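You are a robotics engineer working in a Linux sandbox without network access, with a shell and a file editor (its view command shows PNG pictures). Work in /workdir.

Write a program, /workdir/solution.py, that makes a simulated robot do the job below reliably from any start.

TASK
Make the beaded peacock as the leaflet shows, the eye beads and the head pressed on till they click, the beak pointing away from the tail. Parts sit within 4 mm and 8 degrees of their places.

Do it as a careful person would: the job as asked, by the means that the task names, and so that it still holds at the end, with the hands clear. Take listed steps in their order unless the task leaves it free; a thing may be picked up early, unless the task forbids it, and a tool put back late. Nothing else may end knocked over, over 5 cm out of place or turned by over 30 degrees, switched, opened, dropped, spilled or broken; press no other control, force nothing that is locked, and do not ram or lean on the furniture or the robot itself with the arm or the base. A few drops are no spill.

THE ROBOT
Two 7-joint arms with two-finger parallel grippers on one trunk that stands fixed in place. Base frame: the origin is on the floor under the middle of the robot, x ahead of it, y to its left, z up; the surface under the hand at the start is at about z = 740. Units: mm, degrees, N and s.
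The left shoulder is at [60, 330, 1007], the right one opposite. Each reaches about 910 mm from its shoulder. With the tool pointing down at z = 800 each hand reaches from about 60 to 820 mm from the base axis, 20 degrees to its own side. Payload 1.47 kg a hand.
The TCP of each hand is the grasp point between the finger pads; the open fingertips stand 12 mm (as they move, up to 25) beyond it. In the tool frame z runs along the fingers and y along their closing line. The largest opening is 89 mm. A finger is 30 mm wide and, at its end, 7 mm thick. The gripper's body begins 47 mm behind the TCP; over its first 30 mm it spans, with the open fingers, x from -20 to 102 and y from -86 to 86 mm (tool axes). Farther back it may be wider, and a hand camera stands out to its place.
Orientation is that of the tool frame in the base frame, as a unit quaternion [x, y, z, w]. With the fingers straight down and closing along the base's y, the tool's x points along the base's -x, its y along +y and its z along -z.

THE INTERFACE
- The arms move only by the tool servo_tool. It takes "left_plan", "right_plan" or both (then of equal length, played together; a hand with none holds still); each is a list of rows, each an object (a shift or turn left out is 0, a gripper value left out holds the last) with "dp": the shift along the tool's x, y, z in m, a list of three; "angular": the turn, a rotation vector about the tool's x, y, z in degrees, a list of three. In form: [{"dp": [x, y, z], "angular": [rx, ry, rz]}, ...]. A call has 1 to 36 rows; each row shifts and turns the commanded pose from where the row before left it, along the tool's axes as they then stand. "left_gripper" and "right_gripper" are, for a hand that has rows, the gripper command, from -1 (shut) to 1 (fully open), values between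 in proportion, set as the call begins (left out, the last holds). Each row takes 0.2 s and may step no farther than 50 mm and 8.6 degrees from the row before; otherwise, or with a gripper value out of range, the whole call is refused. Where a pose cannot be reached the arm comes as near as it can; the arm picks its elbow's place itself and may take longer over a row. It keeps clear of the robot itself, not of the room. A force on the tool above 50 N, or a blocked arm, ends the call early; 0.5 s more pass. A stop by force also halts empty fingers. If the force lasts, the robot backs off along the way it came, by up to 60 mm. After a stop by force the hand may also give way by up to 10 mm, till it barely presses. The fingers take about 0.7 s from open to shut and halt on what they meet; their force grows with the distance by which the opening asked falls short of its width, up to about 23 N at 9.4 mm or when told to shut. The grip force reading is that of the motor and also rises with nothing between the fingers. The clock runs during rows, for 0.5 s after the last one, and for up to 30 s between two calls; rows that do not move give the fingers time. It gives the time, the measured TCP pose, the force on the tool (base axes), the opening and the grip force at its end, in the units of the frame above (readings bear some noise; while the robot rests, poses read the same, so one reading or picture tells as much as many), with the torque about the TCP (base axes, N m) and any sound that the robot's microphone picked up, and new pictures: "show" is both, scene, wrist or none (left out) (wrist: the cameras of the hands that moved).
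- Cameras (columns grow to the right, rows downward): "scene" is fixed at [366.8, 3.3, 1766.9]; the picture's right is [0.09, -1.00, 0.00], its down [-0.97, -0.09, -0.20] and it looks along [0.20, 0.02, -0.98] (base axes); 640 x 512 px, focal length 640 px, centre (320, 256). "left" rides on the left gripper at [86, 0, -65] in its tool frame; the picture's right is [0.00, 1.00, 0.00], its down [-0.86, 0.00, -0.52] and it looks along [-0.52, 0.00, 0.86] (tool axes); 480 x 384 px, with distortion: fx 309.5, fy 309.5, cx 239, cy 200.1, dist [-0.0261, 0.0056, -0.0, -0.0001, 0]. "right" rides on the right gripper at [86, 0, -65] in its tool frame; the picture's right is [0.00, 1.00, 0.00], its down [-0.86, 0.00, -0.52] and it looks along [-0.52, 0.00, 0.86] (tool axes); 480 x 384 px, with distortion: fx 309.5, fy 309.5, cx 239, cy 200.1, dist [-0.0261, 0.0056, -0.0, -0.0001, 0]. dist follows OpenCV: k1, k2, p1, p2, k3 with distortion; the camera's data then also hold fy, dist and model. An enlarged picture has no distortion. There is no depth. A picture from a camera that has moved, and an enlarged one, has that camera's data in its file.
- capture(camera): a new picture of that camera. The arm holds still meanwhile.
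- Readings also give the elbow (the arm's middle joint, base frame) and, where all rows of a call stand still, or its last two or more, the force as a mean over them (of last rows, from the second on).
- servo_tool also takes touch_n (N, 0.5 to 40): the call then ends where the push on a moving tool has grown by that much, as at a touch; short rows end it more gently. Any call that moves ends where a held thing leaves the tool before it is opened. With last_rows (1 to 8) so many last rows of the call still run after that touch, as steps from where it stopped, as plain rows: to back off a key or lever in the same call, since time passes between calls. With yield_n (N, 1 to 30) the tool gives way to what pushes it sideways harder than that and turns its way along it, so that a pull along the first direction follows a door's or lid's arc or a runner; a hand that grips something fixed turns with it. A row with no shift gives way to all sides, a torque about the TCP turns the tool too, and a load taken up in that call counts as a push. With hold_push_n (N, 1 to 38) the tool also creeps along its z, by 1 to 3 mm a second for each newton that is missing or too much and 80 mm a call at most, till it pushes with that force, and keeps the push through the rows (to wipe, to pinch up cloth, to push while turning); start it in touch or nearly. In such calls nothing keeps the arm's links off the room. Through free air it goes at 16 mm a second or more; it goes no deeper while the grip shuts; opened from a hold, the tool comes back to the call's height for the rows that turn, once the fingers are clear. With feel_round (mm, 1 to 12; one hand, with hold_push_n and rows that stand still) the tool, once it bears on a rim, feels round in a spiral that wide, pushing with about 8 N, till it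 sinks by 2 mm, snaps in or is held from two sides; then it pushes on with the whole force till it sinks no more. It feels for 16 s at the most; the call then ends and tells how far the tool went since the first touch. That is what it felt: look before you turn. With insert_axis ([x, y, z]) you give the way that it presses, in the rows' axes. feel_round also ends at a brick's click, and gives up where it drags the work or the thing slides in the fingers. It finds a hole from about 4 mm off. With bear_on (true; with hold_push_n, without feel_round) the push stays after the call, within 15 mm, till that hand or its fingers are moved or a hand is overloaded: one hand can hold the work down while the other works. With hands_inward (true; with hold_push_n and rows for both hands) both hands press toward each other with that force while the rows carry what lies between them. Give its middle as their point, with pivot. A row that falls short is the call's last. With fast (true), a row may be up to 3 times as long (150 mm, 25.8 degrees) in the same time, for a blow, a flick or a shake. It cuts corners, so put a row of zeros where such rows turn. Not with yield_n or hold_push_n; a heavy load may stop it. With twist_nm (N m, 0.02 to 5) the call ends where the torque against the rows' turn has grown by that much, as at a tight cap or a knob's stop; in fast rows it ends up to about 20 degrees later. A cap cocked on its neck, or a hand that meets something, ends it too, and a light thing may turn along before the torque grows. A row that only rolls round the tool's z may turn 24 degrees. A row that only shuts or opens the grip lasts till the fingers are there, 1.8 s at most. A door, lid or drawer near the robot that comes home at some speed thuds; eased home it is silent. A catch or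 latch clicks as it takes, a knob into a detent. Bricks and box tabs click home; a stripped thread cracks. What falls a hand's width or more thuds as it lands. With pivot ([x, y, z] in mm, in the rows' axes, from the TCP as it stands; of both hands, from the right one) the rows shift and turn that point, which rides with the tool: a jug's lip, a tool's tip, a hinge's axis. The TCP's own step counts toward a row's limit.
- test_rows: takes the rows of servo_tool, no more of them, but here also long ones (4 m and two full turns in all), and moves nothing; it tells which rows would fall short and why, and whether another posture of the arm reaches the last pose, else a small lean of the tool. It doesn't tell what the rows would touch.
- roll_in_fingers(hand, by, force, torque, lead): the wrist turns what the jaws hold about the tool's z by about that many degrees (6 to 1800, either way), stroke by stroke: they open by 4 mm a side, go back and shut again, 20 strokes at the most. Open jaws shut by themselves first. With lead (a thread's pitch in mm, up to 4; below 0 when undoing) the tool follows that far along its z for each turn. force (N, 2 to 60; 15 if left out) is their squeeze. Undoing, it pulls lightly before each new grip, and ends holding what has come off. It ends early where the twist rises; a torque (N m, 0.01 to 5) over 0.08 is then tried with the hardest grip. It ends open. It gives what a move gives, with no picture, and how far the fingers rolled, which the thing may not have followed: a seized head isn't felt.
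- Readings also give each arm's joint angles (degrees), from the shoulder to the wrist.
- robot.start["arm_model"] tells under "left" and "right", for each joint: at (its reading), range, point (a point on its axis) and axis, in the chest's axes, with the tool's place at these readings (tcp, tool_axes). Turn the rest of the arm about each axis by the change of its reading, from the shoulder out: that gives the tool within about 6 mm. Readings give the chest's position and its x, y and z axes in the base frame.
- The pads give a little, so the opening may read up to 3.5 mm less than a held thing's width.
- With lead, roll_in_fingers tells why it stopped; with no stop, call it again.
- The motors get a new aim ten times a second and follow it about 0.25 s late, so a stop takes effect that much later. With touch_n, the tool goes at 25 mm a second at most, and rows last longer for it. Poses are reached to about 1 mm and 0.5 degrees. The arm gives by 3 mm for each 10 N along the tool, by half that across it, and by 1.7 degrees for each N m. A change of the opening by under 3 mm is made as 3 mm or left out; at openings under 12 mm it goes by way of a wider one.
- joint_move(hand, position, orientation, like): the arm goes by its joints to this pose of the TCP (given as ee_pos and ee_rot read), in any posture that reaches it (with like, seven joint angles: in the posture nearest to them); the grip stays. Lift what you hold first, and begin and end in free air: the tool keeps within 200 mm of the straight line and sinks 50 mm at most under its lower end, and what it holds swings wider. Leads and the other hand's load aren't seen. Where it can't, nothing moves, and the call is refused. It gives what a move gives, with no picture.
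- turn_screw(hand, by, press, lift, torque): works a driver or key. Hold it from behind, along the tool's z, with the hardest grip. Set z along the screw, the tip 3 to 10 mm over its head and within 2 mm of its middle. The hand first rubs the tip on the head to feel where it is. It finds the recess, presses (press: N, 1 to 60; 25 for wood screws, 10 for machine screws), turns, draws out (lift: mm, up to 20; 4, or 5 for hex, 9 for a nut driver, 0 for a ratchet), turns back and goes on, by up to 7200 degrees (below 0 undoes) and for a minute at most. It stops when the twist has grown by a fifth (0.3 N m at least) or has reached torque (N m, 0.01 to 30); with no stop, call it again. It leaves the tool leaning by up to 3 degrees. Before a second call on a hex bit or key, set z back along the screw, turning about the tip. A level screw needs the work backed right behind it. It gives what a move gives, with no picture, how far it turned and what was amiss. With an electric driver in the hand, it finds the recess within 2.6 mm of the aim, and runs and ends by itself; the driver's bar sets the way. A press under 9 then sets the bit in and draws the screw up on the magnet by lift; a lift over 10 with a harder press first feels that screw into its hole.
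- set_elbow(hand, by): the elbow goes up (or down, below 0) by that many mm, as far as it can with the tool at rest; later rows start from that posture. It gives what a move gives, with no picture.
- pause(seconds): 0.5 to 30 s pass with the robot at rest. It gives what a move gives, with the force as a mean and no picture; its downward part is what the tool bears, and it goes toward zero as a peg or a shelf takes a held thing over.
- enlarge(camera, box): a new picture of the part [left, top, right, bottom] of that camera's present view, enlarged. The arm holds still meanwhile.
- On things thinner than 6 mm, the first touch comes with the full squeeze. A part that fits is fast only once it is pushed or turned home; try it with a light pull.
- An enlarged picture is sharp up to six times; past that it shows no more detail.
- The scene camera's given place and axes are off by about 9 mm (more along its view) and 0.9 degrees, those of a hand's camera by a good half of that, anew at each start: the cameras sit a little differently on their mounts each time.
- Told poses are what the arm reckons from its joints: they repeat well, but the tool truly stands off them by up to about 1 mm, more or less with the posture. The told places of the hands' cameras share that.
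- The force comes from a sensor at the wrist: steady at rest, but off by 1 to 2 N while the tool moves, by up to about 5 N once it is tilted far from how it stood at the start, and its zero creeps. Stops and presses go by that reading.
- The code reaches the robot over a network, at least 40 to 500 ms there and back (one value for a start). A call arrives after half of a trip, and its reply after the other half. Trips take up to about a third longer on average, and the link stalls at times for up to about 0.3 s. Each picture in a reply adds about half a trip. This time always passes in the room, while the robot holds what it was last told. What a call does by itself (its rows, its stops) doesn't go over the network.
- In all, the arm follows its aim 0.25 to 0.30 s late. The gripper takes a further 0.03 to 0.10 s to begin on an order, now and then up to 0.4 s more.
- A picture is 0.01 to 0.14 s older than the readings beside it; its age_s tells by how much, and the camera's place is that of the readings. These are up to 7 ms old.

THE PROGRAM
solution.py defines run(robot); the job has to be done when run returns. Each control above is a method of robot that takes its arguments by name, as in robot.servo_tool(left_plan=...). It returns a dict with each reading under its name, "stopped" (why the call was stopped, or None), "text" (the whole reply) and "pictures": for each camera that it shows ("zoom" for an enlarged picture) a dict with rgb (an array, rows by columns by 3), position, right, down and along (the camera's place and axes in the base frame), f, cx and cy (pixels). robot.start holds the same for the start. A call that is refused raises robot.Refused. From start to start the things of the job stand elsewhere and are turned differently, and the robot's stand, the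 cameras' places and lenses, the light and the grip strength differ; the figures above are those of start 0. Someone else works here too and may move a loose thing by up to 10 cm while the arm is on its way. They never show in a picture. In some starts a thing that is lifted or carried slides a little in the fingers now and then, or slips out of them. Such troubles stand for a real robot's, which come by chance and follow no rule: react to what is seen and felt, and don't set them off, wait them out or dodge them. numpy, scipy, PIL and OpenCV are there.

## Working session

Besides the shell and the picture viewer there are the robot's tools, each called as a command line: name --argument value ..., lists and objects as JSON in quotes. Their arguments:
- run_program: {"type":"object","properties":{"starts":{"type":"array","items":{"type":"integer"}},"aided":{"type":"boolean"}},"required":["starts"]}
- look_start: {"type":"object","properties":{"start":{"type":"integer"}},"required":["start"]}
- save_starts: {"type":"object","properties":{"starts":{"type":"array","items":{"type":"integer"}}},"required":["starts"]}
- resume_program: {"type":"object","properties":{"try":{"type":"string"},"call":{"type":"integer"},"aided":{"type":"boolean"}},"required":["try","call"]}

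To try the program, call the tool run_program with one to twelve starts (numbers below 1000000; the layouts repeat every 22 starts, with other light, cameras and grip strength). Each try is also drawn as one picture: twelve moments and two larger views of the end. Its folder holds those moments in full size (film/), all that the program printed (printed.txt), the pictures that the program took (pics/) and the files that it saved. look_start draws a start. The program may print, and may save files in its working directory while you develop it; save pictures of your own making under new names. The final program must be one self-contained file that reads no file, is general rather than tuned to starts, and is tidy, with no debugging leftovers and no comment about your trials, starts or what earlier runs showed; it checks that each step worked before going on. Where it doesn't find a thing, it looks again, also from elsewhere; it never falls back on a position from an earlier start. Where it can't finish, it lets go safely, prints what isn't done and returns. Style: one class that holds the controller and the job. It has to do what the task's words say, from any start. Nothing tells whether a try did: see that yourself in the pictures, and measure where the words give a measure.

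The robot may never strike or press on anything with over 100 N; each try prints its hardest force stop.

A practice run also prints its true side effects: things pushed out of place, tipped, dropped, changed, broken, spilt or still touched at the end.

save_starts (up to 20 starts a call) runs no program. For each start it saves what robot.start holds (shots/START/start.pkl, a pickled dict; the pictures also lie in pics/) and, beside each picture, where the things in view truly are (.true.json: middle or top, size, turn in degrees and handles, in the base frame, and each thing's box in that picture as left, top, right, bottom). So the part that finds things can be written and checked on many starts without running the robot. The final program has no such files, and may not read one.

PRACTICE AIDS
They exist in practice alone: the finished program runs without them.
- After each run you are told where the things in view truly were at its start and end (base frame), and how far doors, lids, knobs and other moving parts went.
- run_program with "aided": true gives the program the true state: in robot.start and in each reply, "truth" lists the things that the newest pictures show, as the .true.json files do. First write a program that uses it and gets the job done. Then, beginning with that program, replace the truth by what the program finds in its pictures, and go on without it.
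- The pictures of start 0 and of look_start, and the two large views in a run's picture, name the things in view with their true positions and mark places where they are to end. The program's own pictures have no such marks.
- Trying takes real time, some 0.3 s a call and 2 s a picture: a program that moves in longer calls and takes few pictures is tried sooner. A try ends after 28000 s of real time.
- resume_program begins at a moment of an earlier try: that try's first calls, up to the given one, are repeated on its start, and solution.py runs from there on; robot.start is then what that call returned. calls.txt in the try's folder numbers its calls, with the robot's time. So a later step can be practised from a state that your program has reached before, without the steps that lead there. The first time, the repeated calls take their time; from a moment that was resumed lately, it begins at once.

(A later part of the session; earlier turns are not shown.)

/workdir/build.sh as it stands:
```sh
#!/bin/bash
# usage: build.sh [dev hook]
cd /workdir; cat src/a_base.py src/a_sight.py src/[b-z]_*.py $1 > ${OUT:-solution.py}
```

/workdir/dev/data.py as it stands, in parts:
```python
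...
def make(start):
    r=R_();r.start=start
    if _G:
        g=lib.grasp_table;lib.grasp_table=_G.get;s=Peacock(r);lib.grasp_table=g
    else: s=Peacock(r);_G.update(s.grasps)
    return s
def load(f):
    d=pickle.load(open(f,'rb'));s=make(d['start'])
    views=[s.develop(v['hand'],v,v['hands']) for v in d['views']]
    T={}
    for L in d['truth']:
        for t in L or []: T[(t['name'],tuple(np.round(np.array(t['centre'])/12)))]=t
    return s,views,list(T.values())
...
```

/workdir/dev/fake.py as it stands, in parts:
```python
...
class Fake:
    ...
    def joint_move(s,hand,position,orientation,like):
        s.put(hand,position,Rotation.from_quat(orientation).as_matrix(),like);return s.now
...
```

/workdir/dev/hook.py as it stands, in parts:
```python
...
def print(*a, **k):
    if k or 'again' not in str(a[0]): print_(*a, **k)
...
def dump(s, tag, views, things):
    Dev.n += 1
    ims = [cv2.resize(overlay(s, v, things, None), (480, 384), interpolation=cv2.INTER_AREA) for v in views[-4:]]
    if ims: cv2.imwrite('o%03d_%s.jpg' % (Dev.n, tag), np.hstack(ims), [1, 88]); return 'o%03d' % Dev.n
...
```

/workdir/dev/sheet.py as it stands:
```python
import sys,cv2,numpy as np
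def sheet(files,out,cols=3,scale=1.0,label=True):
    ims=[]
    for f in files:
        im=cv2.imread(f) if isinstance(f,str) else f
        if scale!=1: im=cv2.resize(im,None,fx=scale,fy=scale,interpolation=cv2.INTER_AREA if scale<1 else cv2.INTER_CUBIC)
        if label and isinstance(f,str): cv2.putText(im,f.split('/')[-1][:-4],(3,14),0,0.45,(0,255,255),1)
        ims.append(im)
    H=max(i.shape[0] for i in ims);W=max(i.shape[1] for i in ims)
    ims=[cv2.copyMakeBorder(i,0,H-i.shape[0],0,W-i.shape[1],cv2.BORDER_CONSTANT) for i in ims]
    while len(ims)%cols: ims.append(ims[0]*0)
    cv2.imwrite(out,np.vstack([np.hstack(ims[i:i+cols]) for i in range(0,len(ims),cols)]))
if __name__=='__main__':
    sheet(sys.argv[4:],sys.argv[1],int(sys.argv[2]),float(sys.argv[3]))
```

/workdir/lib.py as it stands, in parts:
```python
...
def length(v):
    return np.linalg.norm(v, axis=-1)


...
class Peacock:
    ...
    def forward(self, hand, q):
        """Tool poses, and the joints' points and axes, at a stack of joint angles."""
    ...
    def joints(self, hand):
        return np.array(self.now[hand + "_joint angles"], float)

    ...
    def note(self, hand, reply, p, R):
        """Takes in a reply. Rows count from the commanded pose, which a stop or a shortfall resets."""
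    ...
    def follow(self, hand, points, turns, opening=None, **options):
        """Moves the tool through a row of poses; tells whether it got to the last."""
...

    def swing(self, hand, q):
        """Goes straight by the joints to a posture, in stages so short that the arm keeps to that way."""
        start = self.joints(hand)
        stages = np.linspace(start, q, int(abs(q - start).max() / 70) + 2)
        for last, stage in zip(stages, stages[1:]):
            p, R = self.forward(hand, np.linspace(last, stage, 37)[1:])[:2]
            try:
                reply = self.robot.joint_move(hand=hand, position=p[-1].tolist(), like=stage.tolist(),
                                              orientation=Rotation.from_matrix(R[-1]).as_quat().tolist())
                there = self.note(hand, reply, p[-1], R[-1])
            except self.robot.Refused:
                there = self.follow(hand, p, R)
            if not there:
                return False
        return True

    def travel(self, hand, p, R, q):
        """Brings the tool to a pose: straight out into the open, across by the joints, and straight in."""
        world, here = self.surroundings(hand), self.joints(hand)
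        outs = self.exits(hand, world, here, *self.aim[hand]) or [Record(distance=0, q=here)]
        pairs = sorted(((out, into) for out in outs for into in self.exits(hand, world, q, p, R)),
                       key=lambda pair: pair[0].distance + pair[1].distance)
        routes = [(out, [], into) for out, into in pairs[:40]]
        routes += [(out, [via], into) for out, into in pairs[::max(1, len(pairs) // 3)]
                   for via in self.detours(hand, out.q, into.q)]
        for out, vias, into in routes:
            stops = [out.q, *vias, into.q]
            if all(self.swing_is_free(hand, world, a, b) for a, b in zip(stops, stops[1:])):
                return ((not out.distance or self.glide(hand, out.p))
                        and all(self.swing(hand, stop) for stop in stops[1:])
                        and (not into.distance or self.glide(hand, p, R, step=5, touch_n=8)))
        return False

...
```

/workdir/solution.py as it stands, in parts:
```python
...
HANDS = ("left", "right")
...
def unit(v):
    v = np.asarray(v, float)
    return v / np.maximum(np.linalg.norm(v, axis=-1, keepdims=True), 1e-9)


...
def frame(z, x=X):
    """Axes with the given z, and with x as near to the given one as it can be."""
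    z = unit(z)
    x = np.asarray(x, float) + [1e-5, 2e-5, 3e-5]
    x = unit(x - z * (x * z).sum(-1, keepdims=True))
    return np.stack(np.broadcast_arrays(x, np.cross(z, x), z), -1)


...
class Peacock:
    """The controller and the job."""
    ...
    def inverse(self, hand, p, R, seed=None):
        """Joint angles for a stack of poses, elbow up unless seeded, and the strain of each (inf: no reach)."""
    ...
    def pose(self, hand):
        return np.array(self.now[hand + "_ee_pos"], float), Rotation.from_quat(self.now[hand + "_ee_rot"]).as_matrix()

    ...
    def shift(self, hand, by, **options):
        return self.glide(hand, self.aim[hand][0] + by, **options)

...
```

```bash
cd /workdir && cat src/g_job.py
```

```text
    # ---------------------------------------------------------------- surveying

    def overview(self, hand, target, offset):
        """A view down on a point of the table, or None if the camera cannot get there.

        The wrist stays on the hand's own side of the camera unless the wall is in its way."""
        world, right = self.surroundings(hand), X if hand == "right" else -X
        for height, sign in ((310, 1), (310, -1), (400, 1), (400, -1)):
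            eye = target + offset + height * Z
            eye[1] = max(eye[1], self.corner[1] + 110)
            R = frame(target - eye, sign * right)[None] @ CAMERA_AXES.T
            p = eye - R @ CAMERA_PLACE
            q, strain = self.inverse(hand, p, R)
            if (np.isfinite(strain[0]) and self.freedom(hand, world, q, p, R)[0] > OPEN_AIR
                    and self.travel(hand, p[0], R[0], q[0])):
                return self.look(hand)
        return None

    def sweep(self, x, lean, reach):
        """Overlapping views along a strip across the table."""
        views = []
        for hand, side in zip(HANDS, (1, -1)):
            self.clear_hands([OTHER[hand]])
            if not self.held[hand] and self.opening(hand) < 80 and self.go_home(hand):
                self.set_opening(hand, 89)
            for k in range(reach - 1, -1, -1):
                target = np.array([x, 30 + side * (70 + 130 * k), TABLE])
                views.append(self.overview(hand, target, (lean * (-1) ** k - 20) * X))
        return [view for view in views if view]

    def circle(self, hands, target, ways, size):
        """Views of a target from about each of the given ways, with each of the hands."""
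        views = []
        for hand in hands:
            self.clear_hands([OTHER[hand]])
            for way in ways:
                if self.bring_camera(hand, target, (270, 320), slopes=(35, 50, 65),
                                     cost_of=lambda eyes: angle(eyes - target, way) / 10 + length(eyes - target) / 200):
                    views.append(self.look(hand, target, size))
        return views

    def calibrate(self, views):
        """Finds how the cameras sit on their mounts, from views of the plinth from all round."""
        ways = turn(Z, np.array([180.0, 60, -60])) @ turn(Y, 38.0) @ Z
        views = views + self.circle(HANDS[::-1], self.plinth.p + 30 * Z, ways, 250)
        self.expect(self.plinth, (10, 10, 0.3), (0.1, 0.1, 8))
        self.fit(views, [self.plinth], (14, 10, 6, 3, 2, 1.5, 1), calibrate=True)
        self.calibrated = self.agreement(self.plinth) > 0.6
        if not self.calibrated:
            self.mounts = {hand: (CAMERA_PLACE, CAMERA_AXES) for hand in HANDS}

    def face_peacock(self, target, size):
        """Two views of a point of the peacock, from the side of its tail that is easier to see."""
        hand = min(HANDS, key=lambda hand: length(self.arms[hand].points[0] - target))
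        front = self.plinth.R[:, 1] * (1 if self.plinth.R[0, 1] < -0.6 else -1)
        return self.circle([hand], target, turn(Z, np.array([-30.0, 30])) @ front + 0.8 * Z, size)

    def follow_plinth(self, p, R):
        """Moves the parts that are set along with the plinth, which stood at (p, R)."""
        twist = self.plinth.R @ R.T
        for part in self.parts:
            if part.state == "set":
                part.p, part.R = self.plinth.p + twist @ (part.p - p), twist @ part.R

    def place_plinth(self, views):
        """Finds the plinth where it was, or else anew; tells whether it did."""
        old = self.plinth
        for guess in ([lambda: Record(kind="plinth", p=old.p, R=old.R)] if self.calibrated else []) + [
                lambda: self.find_plinth(views)]:
            self.plinth = guess()
            if self.plinth and not self.calibrated:
                self.calibrate(views)
            if self.plinth and self.calibrated:
                self.expect(self.plinth, (5, 5, 0.3), (0.1, 0.1, 5))
                self.fit(views, [self.plinth], (8, 5, 3, 2, 1.5))
                if self.agreement(self.plinth) > 0.5:
                    if old:
                        self.follow_plinth(old.p, old.R)
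                    return True
        self.plinth = old
        return False

    def search_seat(self, kind, slot):
        """Looks whether a part is on its wire, or the quill in its hole, if it is missed or seen near there."""
        site = self.site(kind, slot)
        near = [part for part in self.loose(kind) if length(part.p - site.p) < 25]
        if near or kind in self.missing():
            self.forget(*near)
            views = self.face_peacock(site.p, 140)
            part = Record(kind=kind, slot=slot, p=site.p, R=site.R, views=views, rests=0)
            if views and self.find_threaded(part, views) > 0.45:
                part.state = "set" if self.sits_right(part) else "threaded"
                near = [part]
            self.parts += near

    def check_feathers(self, views):
        """Forgets the feathers that these views, and new ones from close by, show to be gone."""
        def gone(feather, views):
            self.fit(views, [feather], (6, 4, 2), without=feather.riders)
            return feather.shown.sum() > 60 and self.agreement(feather) < 0.2

        for slot in [part.slot for part in self.parts if (part.kind, part.state) == ("quill", "set")]:
            feather = self.feather(slot)
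            if gone(feather, views) and gone(self.feather(slot), self.face_peacock(feather.p, 180) or views):
                self.forget(*feather.riders)
                self.up_to_date = False

    def survey(self):
        """Looks over the table afresh, and again from elsewhere and farther out while anything is missing.
        After a survey that missed something, all the views shift a little."""
        views, kept = [], [part for part in self.parts if part.state in ("set", "held")]
        aside = 30 * np.sin(2.4 * self.vain_surveys)
        for x, lean, reach in ((600, 60, 4), (610, -110, 4), (400, 50, 5), (780, -90, 5)):
            self.clear_hands()
            self.headroom = max([TALLEST] + [part.p[2] + 35 - TABLE for part in kept if part.state == "set"])
            views += self.sweep(x + aside, lean - aside, reach)
            if self.place_plinth(views):
                self.parts = list(kept)
                self.check_feathers(views)
                self.headroom, self.up_to_date, kept = 0, True, list(self.parts)
                self.find_furniture(views)
                self.find_parts(views)
                if self.undone():
                    self.search_seat(*self.undone()[0])
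                if not self.missing():
                    break
        self.vain_surveys += bool(self.missing())
        if not self.up_to_date:
            raise self.Setback("the plinth is not to be seen")
        self.headroom = 0

    # ---------------------------------------------------------------- taking and carrying

    def forget(self, *parts):
        self.parts = [part for part in self.parts if not any(part is other for other in parts)]

    def lose(self, part, why):
        """Forgets a part that is not where it was thought to be, and calls for a new survey."""
        self.forget(part)
        self.up_to_date = False
        raise self.Setback(why)

    def check_grip(self, hand):
        part = self.held[hand]
        if part and self.opening(hand) < 0.55 * part.width:
            self.held[hand] = None
            self.lose(part, f"the {part.kind} has left the fingers")

    def reach_for(self, hand, p, R, q, goal):
        """Travels to a pose from which the tool goes on to `goal`, a point that is shunned if this fails."""
        self.clear_hands([OTHER[hand]])
        there = self.travel(hand, p, R, q)
        self.check_grip(hand)
        if not there:
            self.bad_poses.append((hand, goal, R))
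            raise self.Setback("the hand did not get there")

    def check_part(self, hand, part):
        """Makes sure from close by that a part is where it was, and measures it anew."""
        part.views = part.views + [self.look(hand, part.p, 120)]
        (self.refine if part.state == "loose" else self.find_threaded)(part, part.views)
        if part.shown[-1] > 15 and self.agreement(part, -1) < 0.33:
            self.bad_poses.append((hand, part.p, self.pose(hand)[1]))
            self.lose(part, f"the {part.kind} is no longer there")

    def comb(self, parts):
        """Moves one of these hemmed-in parts toward the open."""
        plans = [plan for plan in map(self.plan_combing, parts) if plan]
        if not plans:
            self.lose(parts[0], f"no {parts[0].kind} can be brought to its place")
        plan = min(plans, key=lambda plan: plan.cost)
        hand, part, comb, offset = plan.hand, plan.part, plan.comb, plan.p - plan.part.p
        self.set_opening(hand, comb.opening[0])
        self.reach_for(hand, plan.p + comb.way, plan.R, plan.q, plan.p)
        self.check_part(hand, part)
        self.steer(hand, part.p + offset + comb.way, plan.R)
        if comb.rolls and not self.shift(hand, -comb.way - 8 * Z, step=2, touch_n=3):
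            self.shift(hand, comb.draw, step=2, hold_push_n=5)
        elif not comb.rolls and self.shift(hand, -comb.way, step=4, touch_n=4):
            self.shift(hand, comb.draw, step=2, touch_n=8)
        self.shift(hand, comb.way, step=10)
        self.bad_poses.append((hand, plan.p, plan.R))
        self.traps.append(part.p)
        self.lose(part, f"the {part.kind} had to be moved toward the open")

    def take(self, plan):
        """Checks from close by that the part lies as planned, and grips it."""
        hand, part, grasps, i = plan.hand, plan.part, self.grasps[plan.part.kind], plan.grasp
        opening, planned = grasps.opening[i], self.gripping_frame(part)
        p, R = part.p + planned @ grasps.p[i], planned @ grasps.R[i]
        above = p + self.lift_of(part)
        wide = self.clearance(self.obstacles(), above[None], R[None], 55)[0] > 12
        self.glide(hand, self.aim[hand][0], opening=55 if wide else opening)
        self.reach_for(hand, above, R, plan.q, p)
        self.check_part(hand, part)
        found, way = frame(part.R[:, 2], planned[:, 0]), self.lift_of(part)
        one = Record(p=grasps.p[[i]] + 0.5 * found[2], R=grasps.R[[i]], opening=grasps.opening[[i]] - 1)
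        cost = self.holding_costs(hand, self.obstacles([part]), one, part.p, found, way)[0]
        turned = length(turn_vector((part.R if part.kind == "head" else found) @ planned.T))
        if turned > 22 or not np.isfinite(cost[0]):
            self.bad_poses.append((hand, p, R))
            raise self.Setback(f"the {part.kind} needs another grasp")
        p, R = part.p + found @ grasps.p[i], found @ grasps.R[i]
        self.glide(hand, p + 0.9 * way, R, opening=opening)
        if abs(self.opening(hand) - opening) > 4:
            self.set_opening(hand, opening)
        part.unloaded = self.force(hand)
        self.steer(hand, p, R, step=5, touch_n=5)
        if length(self.pose(hand)[0] - p) < 3:
            self.set_opening(hand, 0)
        at, axes = self.pose(hand)
        if not -4 < self.opening(hand) - grasps.width[i] < 2.5 or self.opening(hand) < 2:
            self.set_opening(hand, opening)
            self.shift(hand, way, step=15)
            self.bad_poses.append((hand, p, R))
            self.lose(part, f"the fingers did not close on the {part.kind}")
        part.grip = (part.p - at) @ axes * [1, 0, 1], R.T @ part.R
        part.state, part.width, part.opening, self.held[hand] = "held", grasps.width[i], opening, part
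        part.pinch, part.tries = part.grip[0] + part.grip[1][:, 2] * grasps.height[i], 0

    def lift(self, hand):
        """Lifts the gripped part off, a little at first, and lets it go again if the weight tells that it sticks."""
        part, start = self.held[hand], self.aim[hand][0]
        way = self.lift_of(part)
        for share in (0.15, 1):
            self.glide(hand, start + share * way, step=12)
            self.check_grip(hand)
            if (part.unloaded - self.force(hand))[2] > WEIGHTS.get(part.kind, 0) + 1.4:
                self.glide(hand, start, step=4)
                self.release(hand, "loose")
                self.shift(hand, way, step=12)
                self.lose(part, f"the {part.kind} sticks to its board")

    def placings(self, hand, site):
        """The tool's poses that put the held part at a site, as it is turned about its axis: (costs, p, R, q)."""
        part = self.held[hand]
        R = turn(Z, np.arange(0, 1 if part.kind == "head" else 360, 7.5)) @ part.grip[1].T
        ways = Record(p=-R @ part.grip[0], R=R, opening=np.full(len(R), part.opening),
                      width=np.full(len(R), part.width))
        cost, q = self.site_costs(hand, part, ways, site, slack=2.5)
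        return cost, site.p + ways.p @ site.R.T, site.R @ R, q

    def carry(self, hand, site):
        """Brings the held part to the start of its way into a site."""
        cost, p, R, q = self.placings(hand, site)
        best = np.argmin(cost)
        if not np.isfinite(cost[best]):
            self.held[hand].tries += GRIP_TRIES
            raise self.Setback("the part cannot be placed in this grip")
        self.reach_for(hand, p[best] + site.way, R[best], q[best], p[best])

    def release(self, hand, state):
        """Opens the fingers and gives the part that they held."""
        part = self.held[hand]
        part.p, part.R = self.carried(hand)
        self.set_opening(hand, part.opening)
        part.state, part.views, part.rests, self.held[hand] = state, [], part.rests + 1, None
        return part

    def draw_back(self, hand):
        self.shift(hand, -40 * self.pose(hand)[1][:, 2], step=12)

    def put_down(self, hand, rest):
        """Sets the held part on the table, for a new grip."""
        self.carry(hand, rest)
        self.shift(hand, -rest.way + 8 * Z, step=10)
        self.shift(hand, -17 * Z, step=2, touch_n=3)
        self.check_grip(hand)
        part = self.release(hand, "loose")
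        self.draw_back(hand)
        part.p[2] = resting_height(part.kind, part.R)
        self.check_part(hand, part)

    def free_hand(self, hand):
        """Sets down what the hand holds: in a way that it rests, or else as it comes, with the fingers down."""
        for rest in self.rest_sites(self.held[hand]):
            if np.isfinite(self.placings(hand, rest)[0].min()):
                return self.put_down(hand, rest)
        p, turns = rest.p * [1, 1, 0] + (TABLE + 120) * Z, turn(Z, np.arange(0, 360, 45.0)) @ frame(-Z)
        q, strain = self.inverse(hand, np.tile(p, (len(turns), 1)), turns)
        self.clear_hands([OTHER[hand]])
        self.travel(hand, p, turns[strain.argmin()], q[strain.argmin()])
        self.shift(hand, (TABLE - self.pose(hand)[0][2]) * Z, step=3, touch_n=3)
        self.shift(hand, 2 * Z)
        self.held[hand].opening = 65
        part = self.release(hand, "loose")
        self.draw_back(hand)
< truncated lines 289-402 >
..., R

    def push_on(self, hand, course):
        """How hard the tool pushes along a course."""
        return (self.force(hand) - course.zero) @ course.axis

    def short_of(self, hand, course):
        """How far the tool still is from the end of a course."""
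        return (self.pose(hand)[0] - course.end) @ course.axis

    def creep(self, hand, course, by, **options):
        """Moves the tool up a course. Sideways it gives way to forces, and makes up for the arm's sag
        once the course has a track to keep."""
        aside = 0.17 * (self.force(hand) - course.zero)
        if course.track is not None:
            aside += 0.7 * (course.track - self.pose(hand)[0])
        self.shift(hand, aside + (by - aside @ course.axis) * course.axis, **options)

    def press(self, hand, course, limit, past=0):
        """Moves the tool down a course till it is `past` its end, pushes with `limit`, or something clicks."""
        for _ in range(36):
            short, push = self.short_of(hand, course), self.push_on(hand, course)
            if "snap" in self.heard or push > limit or short < 0.8 - past:
                break
            course.hardest = max(course.hardest, push)
            self.check_grip(hand)
            if push < 2 and short > 6:
                self.creep(hand, course, -short, step=4, touch_n=4)
            if self.short_of(hand, course) > short - 1:
                self.creep(hand, course, -2.2 if push > 6 else -1.6)

    def ease(self, hand, course):
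        """Takes the push off."""
        for _ in range(6):
            if self.push_on(hand, course) > 2:
                self.creep(hand, course, min(0.55 * self.push_on(hand, course), 6))

    def course_to(self, hand, site, above):
        """Brings the held part in line with its site, this far above it, and gives the tool's course from there."""
        p, R = self.seated_tool(hand, site)
        self.steer(hand, p + above * site.axis, R, step=10)
        self.heard = ""
        return Record(end=p, R=R, axis=site.axis, zero=self.force(hand), track=None, hardest=0)

    def thread(self, hand, site):
        """Slides the held part on till it bears. Where it meets a rim or slides off to one side, it is lifted
        and tried a little to the side. Gives the tool's course toward the seat, or None if it does not enter."""
        course = self.course_to(hand, site, site.slide + 8)
        for aside in [np.zeros(3), *ring(np.zeros(3), site.axis, 2.4, 6)]:
            start = course.end + aside + (site.slide + 4) * site.axis
            self.steer(hand, start, course.R, step=3)
            self.press(hand, course, 4)
            p, short = self.pose(hand)[0], self.short_of(hand, course)
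            if short < site.slide - 3.5 and length(np.cross(p - start, site.axis)) < 3.5:
                course.track = p
                return course
            self.ease(hand, course)
            self.shift(hand, (site.slide + 4 - short) * site.axis, step=4)
        return None

    def push_home(self, hand, slot, course):
        """Pushes the held part, which is threaded on, onto its seat. Tells whether it clicked or, if it needs
        no click, whether it bears on something and is so far on that it can be let go."""
        kind = self.held[hand].kind
        site, clicks = self.site(kind, slot), self.needs_click(kind, slot)
        self.press(hand, course, CLICK_PUSH if clicks else site.limit if self.short_of(hand, course) > 2.5 else 2.5, 6)
        rests = self.push_on(hand, course) > 2 and self.short_of(hand, course) < max(site.slide - 12, 2.5)
        self.ease(hand, course)
        if clicks and "snap" in self.heard:
            self.clicked.add((kind, slot))
        elif clicks and kind == "eye" and course.hardest > 12 and self.held[hand].width > SHOULDER:
            self.grip_shoulder(hand, course)
            return self.push_home(hand, slot, course)
        return (kind, slot) in self.clicked if clicks else rests

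    def needs_click(self, kind, slot):
        return kind in CLICKING and (kind, slot) not in self.clicked

    def grip_shoulder(self, hand, course):
        """Grips a threaded eye bead anew where it tapers, so that a hard push cannot slide it up the fingers."""
        part = self.held[hand]
        (offset, axes), skin = part.grip, skin_of("eye")
        for rise in range(40):
            x, y, z = (offset + (skin - rise * Z) @ axes.T).T
            part.width = np.ptp(y[(abs(x) < 15.5) & (abs(fingertip(SHOULDER) - 20 - z) < 20)])
            if part.width <= SHOULDER:
                break
        self.set_opening(hand, part.opening)
        course.end, part.grip = course.end + rise * course.axis, (offset - rise * axes[:, 2], axes)
        above = (course.track - course.end) @ course.axis
        self.steer(hand, course.track + (1.5 - above) * course.axis, course.R, step=3)
        self.set_opening(hand, 0)

    def straighten(self, hand, slot):
        """Moves a held eye bead so that its quill stands in the middle of its play."""
        self.lean_with(self.feather(slot))
        site = self.site("eye", slot)
        p, R = self.seated_tool(hand, site)
        self.steer(hand, p + (self.pose(hand)[0] - p) @ site.axis * site.axis, R, step=2)

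    def find_threaded(self, part, views):
        """Fits a part at its site, seated or hanging above; gives the share of its outline that is confirmed."""
        site, trials = self.site(part.kind, part.slot), []
        pivot = self.plinth.p + self.plinth.R @ (POST if part.slot is None else HUB) + 28 * site.axis
        for above in np.arange(0, site.slide, 8):
            trial = Record(kind=part.kind, p=site.p + above * site.axis, R=frame(site.axis, part.R[:, 0]))
            self.expect(trial, (0.7, 0.7, 3), (1.5, 1.5, 10), pivot, trial.R)
            self.fit(views, [trial], (5, 3, 1.5, 1), without=[part])
            trials.append(trial)
            if not above and (trial.shown.sum() < 25 or self.agreement(trial) > 0.6):
                break
        vars(part).update(vars(max(trials, key=self.agreement)))
        return self.agreement(part)

    def sits_right(self, part):
        """Whether a part is on its seat, clicked if it clicks, and the head with its beak away from the tail."""
        site = self.site(part.kind, part.slot)
        return ((part.p - site.p) @ site.axis < (4.5 if part.kind == "eye" else 3.5)
                and not self.needs_click(part.kind, part.slot)
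                and (part.kind != "head" or angle(part.R[:, 0], site.R[:, 0]) < 6))

    def let_go(self, hand, slot):
        """Releases a part at its place, and checks in new pictures how it sits."""
        if self.held[hand].kind == "eye":
            self.straighten(hand, slot)
        part = self.release(hand, "set")
        part.slot = slot
        self.draw_back(hand)
        part.views = [self.look(side, part.p, 140) for side in HANDS if self.faces(side, part.p)]
        if part.views and self.find_threaded(part, part.views) < 0.3 and part.shown.sum() >= 25:
            self.lose(part, f"the {part.kind} is not at its place")
        if not self.sits_right(part):
            part.state = "threaded"
            raise self.Setback(f"the {part.kind} does not sit right")
        part.views = []

    def insert(self, hand, slot):
        """Puts the held part in its place; it stays in the hand if it does not go on."""
        part = self.held[hand]
        self.carry(hand, self.site(part.kind, slot))
        self.sight_in(hand, slot)
        site = self.site(part.kind, slot)
        cost, _, turns, _ = self.placings(hand, site)
        if not np.isfinite(cost[length(turn_vector(turns @ self.pose(hand)[1].T)) < 25]).any():
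            raise self.Setback(f"the {part.kind} has shifted in the fingers")
        course = self.thread(hand, site)
        home = course and self.push_home(hand, slot, course)
        self.check_grip(hand)
        if not home and not (part.kind == "eye" and part.width <= SHOULDER):
            self.shift(hand, site.way - (self.carried(hand)[0] - site.p) @ site.axis * site.axis, step=8)
            raise self.Setback(f"the {part.kind} did not go on")
        self.let_go(hand, slot)

    def settle(self, part):
        """Grips a part that is threaded on but does not sit right, and turns and pushes it into its place."""
        plan, site = self.plan([part], part.slot), self.site(part.kind, part.slot)
        if not plan:
            self.lose(part, f"the {part.kind} cannot be gripped where it hangs")
        self.take(plan)
        course = self.course_to(plan.hand, site, (part.p - site.p) @ site.axis)
        course.track = course.end
        self.push_home(plan.hand, part.slot, course)
        self.let_go(plan.hand, part.slot)

    def faces(self, hand, point):
        eye, axes = self.camera(hand, *self.pose(hand))
        return angle(axes[:, 2], point - eye) < 30 and length(point - eye) < 480

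    # ---------------------------------------------------------------- righting the tail

    def leaning_feathers(self, limit):
        """Looks the peacock over along the plane of its tail, and gives the feathers whose eye beads stand
        farther out of that plane than `limit`, and so far off their places that it matters."""
        ways = np.outer((1, -1), self.plinth.R[:, 0]) + 2 * Z
        views = self.circle(HANDS, self.plinth.p + self.plinth.R @ HUB + 50 * Z, ways, 260)
        if not views or not self.place_plinth(views):
            self.lose(None, "the plinth is not where it was")
        self.check_feathers(views)
        if not self.up_to_date:
            raise self.Setback("a feather is gone")
        feathers, stand = [self.feather(slot) for slot in range(len(HOLE_ANGLES))], (self.plinth.p, self.plinth.R)
        self.expect(self.plinth, (1, 1, 0.2), (0.05, 0.05, 0.7))
        riders = [part for feather in feathers for part in feather.riders]
        self.fit(views, [self.plinth, *feathers], (5, 3, 1.5, 1), without=riders)
        self.follow_plinth(*stand)
        for slot, feather in enumerate(feathers):
            self.lean_with(feather)
            seat = self.site("quill", slot)
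            offset = feather.riders[-1].p - seat.p
            feather.lean, feather.off = offset @ self.plinth.R[:, 1], length(np.cross(offset, seat.axis))
        return [feather for feather in feathers if abs(feather.lean) > limit and feather.off > TOLERANCE - 1]

    def right_feather(self, feather):
        """Closes the fingers loosely round a leaning feather's eye bead, so that it comes into the tail's plane."""
        across, eye, seen_at = self.plinth.R[:, 1], feather.riders[-1], feather.p
        downs, goal = turn(across, np.arange(-75, 76, 7.5)) @ -Z, eye.p - feather.lean * across
        R = np.vstack([frame(downs, side * np.cross(across, downs)) for side in (1, -1)])
        offsets = np.vstack([R @ (x, 0, z) for x, z in ((0, -12), (0, -19), (10, -19), (-10, -19))])
        R = np.tile(R, (4, 1, 1))
        ways = Record(p=offsets, R=R, opening=np.full(len(R), EYE_WIDTH + 17))
        costs, angles = zip(*(self.holding_costs(hand, self.obstacles(), ways, goal, np.eye(3), LIFT * Z)
                              for hand in HANDS))
        if not np.isfinite(costs).any():
            return
        k, i = np.unravel_index(np.argmin(costs + length(offsets) / 10), np.shape(costs))
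        hand, p = HANDS[k], goal + ways.p[i]
        self.set_opening(hand, ways.opening[i])
        self.reach_for(hand, p + LIFT * Z, R[i], angles[k][i], p)
        self.expect(feather, 2, 0.1)
        self.fit([self.look(hand, eye.p, 120)], [feather], (5, 3, 1.5, 1), without=feather.riders)
        if feather.shown.sum() > 15 and self.agreement(feather) < 0.3:
            self.lose(None, "the peacock is not where it was")
        p = p + (feather.p - seen_at) @ across * across
        self.steer(hand, p + 2 * Z, R[i], step=5, touch_n=3)
        if length(self.pose(hand)[0] - p) < 4:
            self.steer(hand, p, R[i])
            self.set_opening(hand, EYE_WIDTH + 0.6)
            self.set_opening(hand, ways.opening[i])
        self.shift(hand, LIFT * Z, step=12)

    def right_tail(self, limit):
        """The quills have play in the hub: rights the feathers that lean, and looks again till none does."""
        self.leaning = self.leaning_feathers(limit)
        for _ in range(3):
            if self.leaning:
                for feather in self.leaning:
                    self.right_feather(feather)
                self.leaning = self.leaning_feathers(limit)

    # ---------------------------------------------------------------- the job

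    def advance(self, kind, slot):
        """Takes the next move toward one step of the leaflet."""
        for hand, part in self.held.items():
            if part:
                part.tries += 1
                worth_trying = part.tries <= GRIP_TRIES and part.kind == kind
                return self.insert(hand, slot) if worth_trying else self.free_hand(hand)
        if kind == "body" and self.leaning is None:
            return self.right_tail(FINE_LEAN)
        if self.part_at(kind, slot, "threaded"):
            return self.settle(self.part_at(kind, slot, "threaded"))
        loose = self.loose(kind)
        if not loose:
            self.lose(None, f"no {kind} is to be seen")
        plan = self.plan(loose, slot)
        if not plan:
            return self.comb(loose)
        self.take(plan)
        self.lift(plan.hand)
        if plan.rest:
            self.put_down(plan.hand, plan.rest)

    def undone(self):
        return [step for step in STEPS if not self.part_at(*step)]

    def build(self):
        """Works through the leaflet's steps in their order, and gives up on one that fails again and again."""
        setbacks = Counter()
        while max(setbacks.values(), default=0) < PATIENCE:
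            steps = self.undone()
            try:
                if not self.up_to_date:
                    self.survey()
                elif steps:
                    self.advance(*steps[0])
                else:
                    return self.right_tail(MOST_LEAN)
            except self.Setback as setback:
                print("Trying again:", setback)
                setbacks[len(steps)] += 1

    def finish(self):
        """Leaves both hands empty and clear, and tells what is not done."""
        for hand in HANDS:
            try:
                if self.held[hand]:
                    self.free_hand(hand)
            except self.Setback:
                pass
        self.clear_hands()
        undone = [kind if slot is None else f"{kind} {slot + 1}" for kind, slot in self.undone()]
        undone += [f"righting feather {feather.riders[0].slot + 1}" for feather in self.leaning or ()
                   if feather.off > TOLERANCE]
        print("Not done: " + ", ".join(undone) if undone else "The peacock is complete.")


def run(robot):
    peacock = Peacock(robot)
    try:
        peacock.build()
    finally:
        peacock.finish()
```

```bash
cd /workdir && python3 - <<'E'
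p='src/e_move.py'; s=open(p).read()
a=s.index('    def swing(self, hand, q):'); b=s.index('    def travel(self')
new='''    def stages(self, hand, start, end):
        """Postures on the straight way between two others, so close together that the arm keeps to that way.
        It is most apt to pick another posture where its wrist sinks below the tool, so there they lie closest."""
        q = np.linspace(start, end, 200)
        p, _, points, _ = self.forward(hand, q)
        wrist = points[:, 5, 2]
        sinking = -np.minimum(np.diff(wrist), np.diff(wrist - p[:, 2])) * (wrist < p[:, 2] + 5)[1:]
        way = np.r_[0, np.cumsum(np.maximum(abs(q[1] - start).max() / 70, sinking / 16))]
        shares = np.interp(np.linspace(0, way[-1], int(way[-1]) + 2), way, np.linspace(0, 1, len(q)))
        return start + shares[:, None] * (end - start)

    def swing(self, hand, q):
        """Goes straight by the joints to a posture; tells whether the arm got there, and kept to that way."""
        stages = self.stages(hand, self.joints(hand), q)
        for last, stage in zip(stages, stages[1:]):
            p, R = self.forward(hand, np.linspace(last, stage, 37)[1:])[:2]
            try:
                reply = self.robot.joint_move(hand=hand, position=p[-1].tolist(), like=stage.tolist(),
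                                              orientation=Rotation.from_matrix(R[-1]).as_quat().tolist())
                there = self.note(hand, reply, p[-1], R[-1])
            except self.robot.Refused:
                there = self.follow(hand, p, R)
            if not there or abs(self.joints(hand) - stage).max() > 25:
                return False
        return True

'''
open(p,'w').write(s[:a]+new+s[b:])
E
OUT=lib.py ./build.sh
cat > /tmp/k.py <<'E'
import sys;sys.path[:0]=['/workdir','/workdir/dev']
from data import *
np.set_printoptions(precision=0,suppress=True,linewidth=200)
s=make(pickle.load(open('shots/0/start.pkl','rb')));h='right'
o=[r for f in ('037','040') for r in pickle.load(open('runs/%s_start131/moves.pkl'%f,'rb')) if r[1] not in('rows','back')]
a,b,g=(np.array([r[k] for r in o]) for k in (2,3,4))
el=length(s.forward(h,b)[2][:,3]-s.forward(h,g)[2][:,3]);bad=el>20
n=np.array([len(s.stages(h,x,y))-1 for x,y in zip(a,b)])
print(n[bad], n[~bad].mean(), np.bincount(n[~bad]))
print(np.sort(abs(g-b).max(1)[~bad])[-20:], np.sort(abs(g-b).max(1)[bad]))
print(s.stages(h,a[0],a[0]))
pickle.dump([(x.tolist(),y.tolist()) for x,y in zip(a[bad],b[bad])],open('/tmp/badmoves.pkl','wb'))
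E
python3 /tmp/k.py
```

```text
[5 7 6 4 5 5 3 7 6 5 7 5 4 5 5 6 3 6 6 7 5 5 4 6 7 3] 1.1499312242090785 [   0 1338   53   38   14   10    0    0    1]
[11. 11. 11. 11. 11. 11. 12. 12. 12. 12. 13. 13. 14. 14. 14. 14. 15. 15. 16. 19.] [ 24.  28.  28.  30.  32.  33.  34.  34.  48.  50.  54.  60.  63.  64.  68.  71.  74.  84.  95.  97. 106. 122. 124. 131. 131. 143.]
[[ 22.  17.  15. 100. -10.  16.  22.]
 [ 22.  17.  15. 100. -10.  16.  22.]]
```

```bash
cd /workdir && python3 - <<'E'
import pickle
bad=pickle.load(open('/tmp/badmoves.pkl','rb'))
open('/tmp/h6.py','w').write('''
import pickle
BAD = %r
np.set_printoptions(precision=0, suppress=True, linewidth=200)
def run(robot):
    class Fake: start = pickle.load(open('/workdir/shots/0/start.pkl', 'rb'))
    s = Peacock(Fake); s.now = robot.start; s.aim = {h: s.pose(h) for h in HANDS}
    h = 'right'; rng = np.random.default_rng(15); out = []; f = open('log.txt', 'w')
    class Spy:
        Refused = robot.Refused; k = 0
        def servo_tool(self, **k): return robot.servo_tool(**k)
        def joint_move(self, **k):
            a, t = s.joints(h), s.now['t']
            r = robot.joint_move(**k)
            out.append((Spy.k, 'new', a, np.array(k['like']), np.array(r[h + '_joint angles']), True, r['stopped'], r['t'] - t))
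            return r
    s.robot = Spy()
    s.shift(h, 150 * Z)
    def target(level):
        while True:
            p = rng.uniform([480, -300, 930], [760, -20, 1060])
            z = unit(rng.normal(size=3) + [0.8, 0.3, 0]) if level else unit(rng.normal(size=3) * 0.7 + [0.4, 0.1, -0.7])
            if z[2] > 0.1 or level and z[2] < -0.15: continue
            R = frame(z, rng.normal(size=3) + [0, 0, 1.2]); q, st = s.inverse(h, p[None], R[None])
            if st[0] < 2.5 and (abs(q[0] - s.joints(h)).max() < 130 or rng.random() < 0.02):
                path = s.forward(h, np.linspace(s.joints(h), q[0], 20))[0]
                if path[:, 2].min() > 880 and path[:, 1].min() > -420 and path[:, 1].max() < 60 or rng.random() < 0.01: return q[0]
    home = s.arms[h].home.q + [-25, 10, 0, 0, 0, 0, 0]
    def back():
        for i in range(5):
            if s.swing(h, home): return i
        return -1
    for a, b in BAD:
        Spy.k += 1
        print('known', back(), s.swing(h, np.array(a)), s.swing(h, np.array(b)), abs(s.joints(h) - b).max().round(), file=f, flush=True)
    for k in range(200):
        Spy.k += 1
        q = target(k %% 2)
        if not s.swing(h, q): print('bad', Spy.k, out[-1], back(), file=f, flush=True)
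        if k %% 20 == 0: pickle.dump(out, open('moves.pkl', 'wb'))
    pickle.dump(out, open('moves.pkl', 'wb'))
''' % [([round(v,1) for v in a],[round(v,1) for v in b]) for a,b in bad])
E
./build.sh /tmp/h6.py; python3 -c "import ast;ast.parse(open('solution.py').read())"
```

```text
(no output)
```

resume_program --try "033_start131" --call 620

```text
start 131: the program ran to its end; ended at 2196 s after 801 calls; force stops 1, the hardest at 68 N; side effects: none; picture: runs/041_start131/film.png
truly, at the start (base frame, mm): peacock plinth middle [637.0, 141.0, 785.0], turned -21.0 degrees; quill middle [751.0, 469.0, 799.0], turned 86.0 degrees; large navy silk bead middle [582.0, 497.0, 757.0], turned -66.0 degrees; quill middle [747.0, 427.0, 799.0], turned 86.0 degrees; large teal silk bead middle [581.0, 424.0, 757.0], turned 136.0 degrees; quill middle [744.0, 385.0, 799.0], turned 86.0 degrees; large navy silk bead middle [652.0, 361.0, 766.0], turned 86.0 degrees; quill middle [741.0, 343.0, 799.0], turned 86.0 degrees; large teal silk bead middle [582.0, 294.0, 757.0], turned 17.0 degrees; quill middle [738.0, 301.0, 799.0], turned 86.0 degrees; large navy silk bead middle [697.0, 341.0, 766.0], turned 14.0 degrees; lapis body bead middle [646.0, -260.0, 761.0], turned 32.0 degrees; eye bead middle [695.0, -185.0, 762.0], turned 164.0 degrees; eye bead middle [805.0, -74.0, 753.0], turned 34.0 degrees; eye bead middle [578.0, -132.0, 753.0], turned 123.0 degrees; eye bead middle [805.0, -145.0, 753.0], turned 32.0 degrees
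truly, at the end (base frame, mm): peacock plinth middle [637.0, 141.0, 785.0], turned -21.0 degrees; quill middle [646.0, 165.0, 846.0], turned 52.0 degrees; large navy silk bead middle [589.0, 190.0, 839.0], turned -118.0 degrees; quill middle [671.0, 156.0, 841.0], turned 55.0 degrees; large teal silk bead middle [679.0, 153.0, 858.0], turned 103.0 degrees; quill middle [621.0, 175.0, 841.0], turned -125.0 degrees; large navy silk bead middle [705.0, 144.0, 839.0], turned 163.0 degrees; quill middle [691.0, 149.0, 826.0], turned 59.0 degrees; large teal silk bead middle [613.0, 177.0, 858.0], turned 4.0 degrees; quill middle [602.0, 184.0, 826.0], turned -102.0 degrees; large navy silk bead middle [645.0, 165.0, 865.0], turned -3.0 degrees; lapis body bead middle [646.0, -260.0, 761.0], turned 32.0 degrees; eye bead middle [563.0, 201.0, 866.0], turned -94.0 degrees; eye bead middle [451.0, -33.0, 754.0], turned -53.0 degrees; eye bead middle [731.0, 135.0, 866.0], turned 160.0 degrees; eye bead middle [694.0, 148.0, 895.0], turned 175.0 degrees
```

```bash
cd /workdir && ./build.sh && md5sum solution.py && ls runs | tail -3 && cat runs/041_start131/log.txt; cat runs/041_start131/printed.txt | tail
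```

```text
f2244cd0b34a54faba55790f0dc48b1e  solution.py
039_start131
040_start131
041_start131
known 0 True True 0.0
known 0 True True 6.0
known 0 True True 0.0
known 0 True True 3.0
known 0 True True 1.0
known 0 True True 1.0
known 0 True True 3.0
known 0 True True 2.0
known 0 True True 2.0
known 0 True True 1.0
known 0 True True 1.0
known 0 True True 2.0
known 0 True True 2.0
known 0 True True 0.0
known 0 False True 0.0
known 0 True True 2.0
known 0 True True 1.0
known 0 True True 0.0
known 0 True True 1.0
known 0 True True 1.0
known 0 True True 2.0
known 0 True True 2.0
known 0 True True 2.0
known 0 True True 0.0
known 0 True True 1.0
known 0 True True 1.0
bad 194 (194, 'new', array([   4.,   31.,   10.,   84.,   22.,   93., -108.]), array([ -28.,   55.,   14.,   68.,   73.,  104., -126.]), array([ -28.,   54.,   16.,   69.,   71.,  103., -126.]), True, 'stopped (right hand): the arm was blocked (forearm on something outside); the commanded pose is now the measured one', 2.0) 0
```

```bash
cd /workdir && cat > /tmp/k2.py <<'E'
import sys;sys.path[:0]=['/workdir','/workdir/dev']
from data import *
np.set_printoptions(precision=0,suppress=True,linewidth=200)
s=make(pickle.load(open('shots/0/start.pkl','rb')));h='right'
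o=pickle.load(open('runs/041_start131/moves.pkl','rb'))
a,b,g=(np.array([r[k] for r in o]) for k in (2,3,4))
def Zs(q):
    p,R,pts,ax=s.forward(h,q); return np.c_[p[:,2],pts[:,5,2]],pts[:,3]
A,_=Zs(a);B,eb=Zs(b);G,eg=Zs(g);el=length(eb-eg)
print(len(o),'below32',(B[:,0]-B[:,1]>32).sum(), np.sort(el)[-10:], np.sort(abs(g-b).max(1))[-10:])
for i in np.flatnonzero((el>15)|(abs(g-b).max(1)>15)|np.array([bool(r[6]) for r in o])): print(o[i][0],int(el[i]),A[i],B[i],a[i],b[i],g[i],o[i][6],o[i][7])
print([ (r[2].round().tolist(),r[3].round().tolist(),r[4].round().tolist()) for r in o if r[0]==15][:6])
E
python3 /tmp/k2.py; grep -n -i "refus" runs/041_start131/calls.txt | head
```

```text
800 below32 220 [  6.   6.   6.   6.   7.   7.   7.   7.   7. 121.] [10. 10. 10. 11. 11. 12. 12. 12. 13. 41.]
15 120 [ 965. 1180.] [1110. 1169.] [-30. -32.  -1. 152.   2.  44.  -7.] [-21.   0.  -3. 124. -40.  -9.   8.] [-27. -23.  -2. 144.  -8.  32.  -3.] stopped (right hand): the force on the tool passed its limit at 68 N (the readings are from after the stop); the commanded pose is now the measured one 1.2999999999999545
194 3 [ 932. 1160.] [1001. 1019.] [   4.   31.   10.   84.   22.   93. -108.] [ -28.   55.   14.   68.   73.  104. -126.] [ -28.   54.   16.   69.   71.  103. -126.] stopped (right hand): the arm was blocked (forearm on something outside); the commanded pose is now the measured one 2.0
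[([18.0, 28.0, -4.0, 134.0, -16.0, -70.0, -101.0], [-6.0, -2.0, -3.0, 143.0, -7.0, -13.0, -54.0], [1.0, -2.0, -9.0, 143.0, -6.0, -13.0, -55.0]), ([1.0, -2.0, -9.0, 143.0, -6.0, -13.0, -55.0], [-30.0, -32.0, -1.0, 152.0, 3.0, 44.0, -7.0], [-30.0, -32.0, -1.0, 152.0, 2.0, 44.0, -7.0]), ([-30.0, -32.0, -1.0, 152.0, 2.0, 44.0, -7.0], [-21.0, 0.0, -3.0, 124.0, -40.0, -9.0, 8.0], [-27.0, -23.0, -2.0, 144.0, -8.0, 32.0, -3.0]), ([-27.0, -23.0, -2.0, 144.0, -8.0, 32.0, -3.0], [-6.0, 15.0, -4.0, 122.0, -25.0, -31.0, -17.0], [-7.0, 15.0, -3.0, 122.0, -24.0, -30.0, -17.0]), ([-7.0, 15.0, -3.0, 122.0, -24.0, -30.0, -17.0], [-4.0, 19.0, -4.0, 120.0, -27.0, -38.0, -18.0], [-6.0, 19.0, -2.0, 120.0, -27.0, -37.0, -19.0]), ([-6.0, 19.0, -2.0, 120.0, -27.0, -37.0, -19.0], [-2.0, 22.0, -5.0, 118.0, -29.0, -43.0, -19.0], [-2.0, 22.0, -5.0, 118.0, -30.0, -42.0, -18.0])]
```

```bash
cd /workdir && rm -rf src_042 && cp -r src src_042 && cp solution.py src_042/solution_final.py && python3 -c "import ast;ast.parse(open('solution.py').read())" && tail -8 solution.py && grep -c "Dev\.\|pickle\|open(" solution.py; diff src_031/solution_final.py solution.py
```

```text
def run(robot):
    peacock = Peacock(robot)
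    try:
        peacock.build()
    finally:
        peacock.finish()
0
1146a1147,1157
>     def stages(self, hand, start, end):
>         """Postures on the straight way between two others, so close together that the arm keeps to that way.
>         It is most apt to pick another posture where its wrist sinks below the tool, so there they lie closest."""
>         q = np.linspace(start, end, 200)
>         p, _, points, _ = self.forward(hand, q)
>         wrist = points[:, 5, 2]
>         sinking = -np.minimum(np.diff(wrist), np.diff(wrist - p[:, 2])) * (wrist < p[:, 2] + 5)[1:]
>         way = np.r_[0, np.cumsum(np.maximum(abs(q[1] - start).max() / 70, sinking / 16))]
>         shares = np.interp(np.linspace(0, way[-1], int(way[-1]) + 2), way, np.linspace(0, 1, len(q)))
>         return start + shares[:, None] * (end - start)
> 
1148,1150c1159,1160
<         """Goes straight by the joints to a posture, in stages so short that the arm keeps to that way."""
<         start = self.joints(hand)
<         stages = np.linspace(start, q, int(abs(q - start).max() / 70) + 2)
---
>         """Goes straight by the joints to a posture; tells whether the arm got there, and kept to that way."""
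>         stages = self.stages(hand, self.joints(hand), q)
1159c1169
<             if not there:
---
>             if not there or abs(self.joints(hand) - stage).max() > 25:
```

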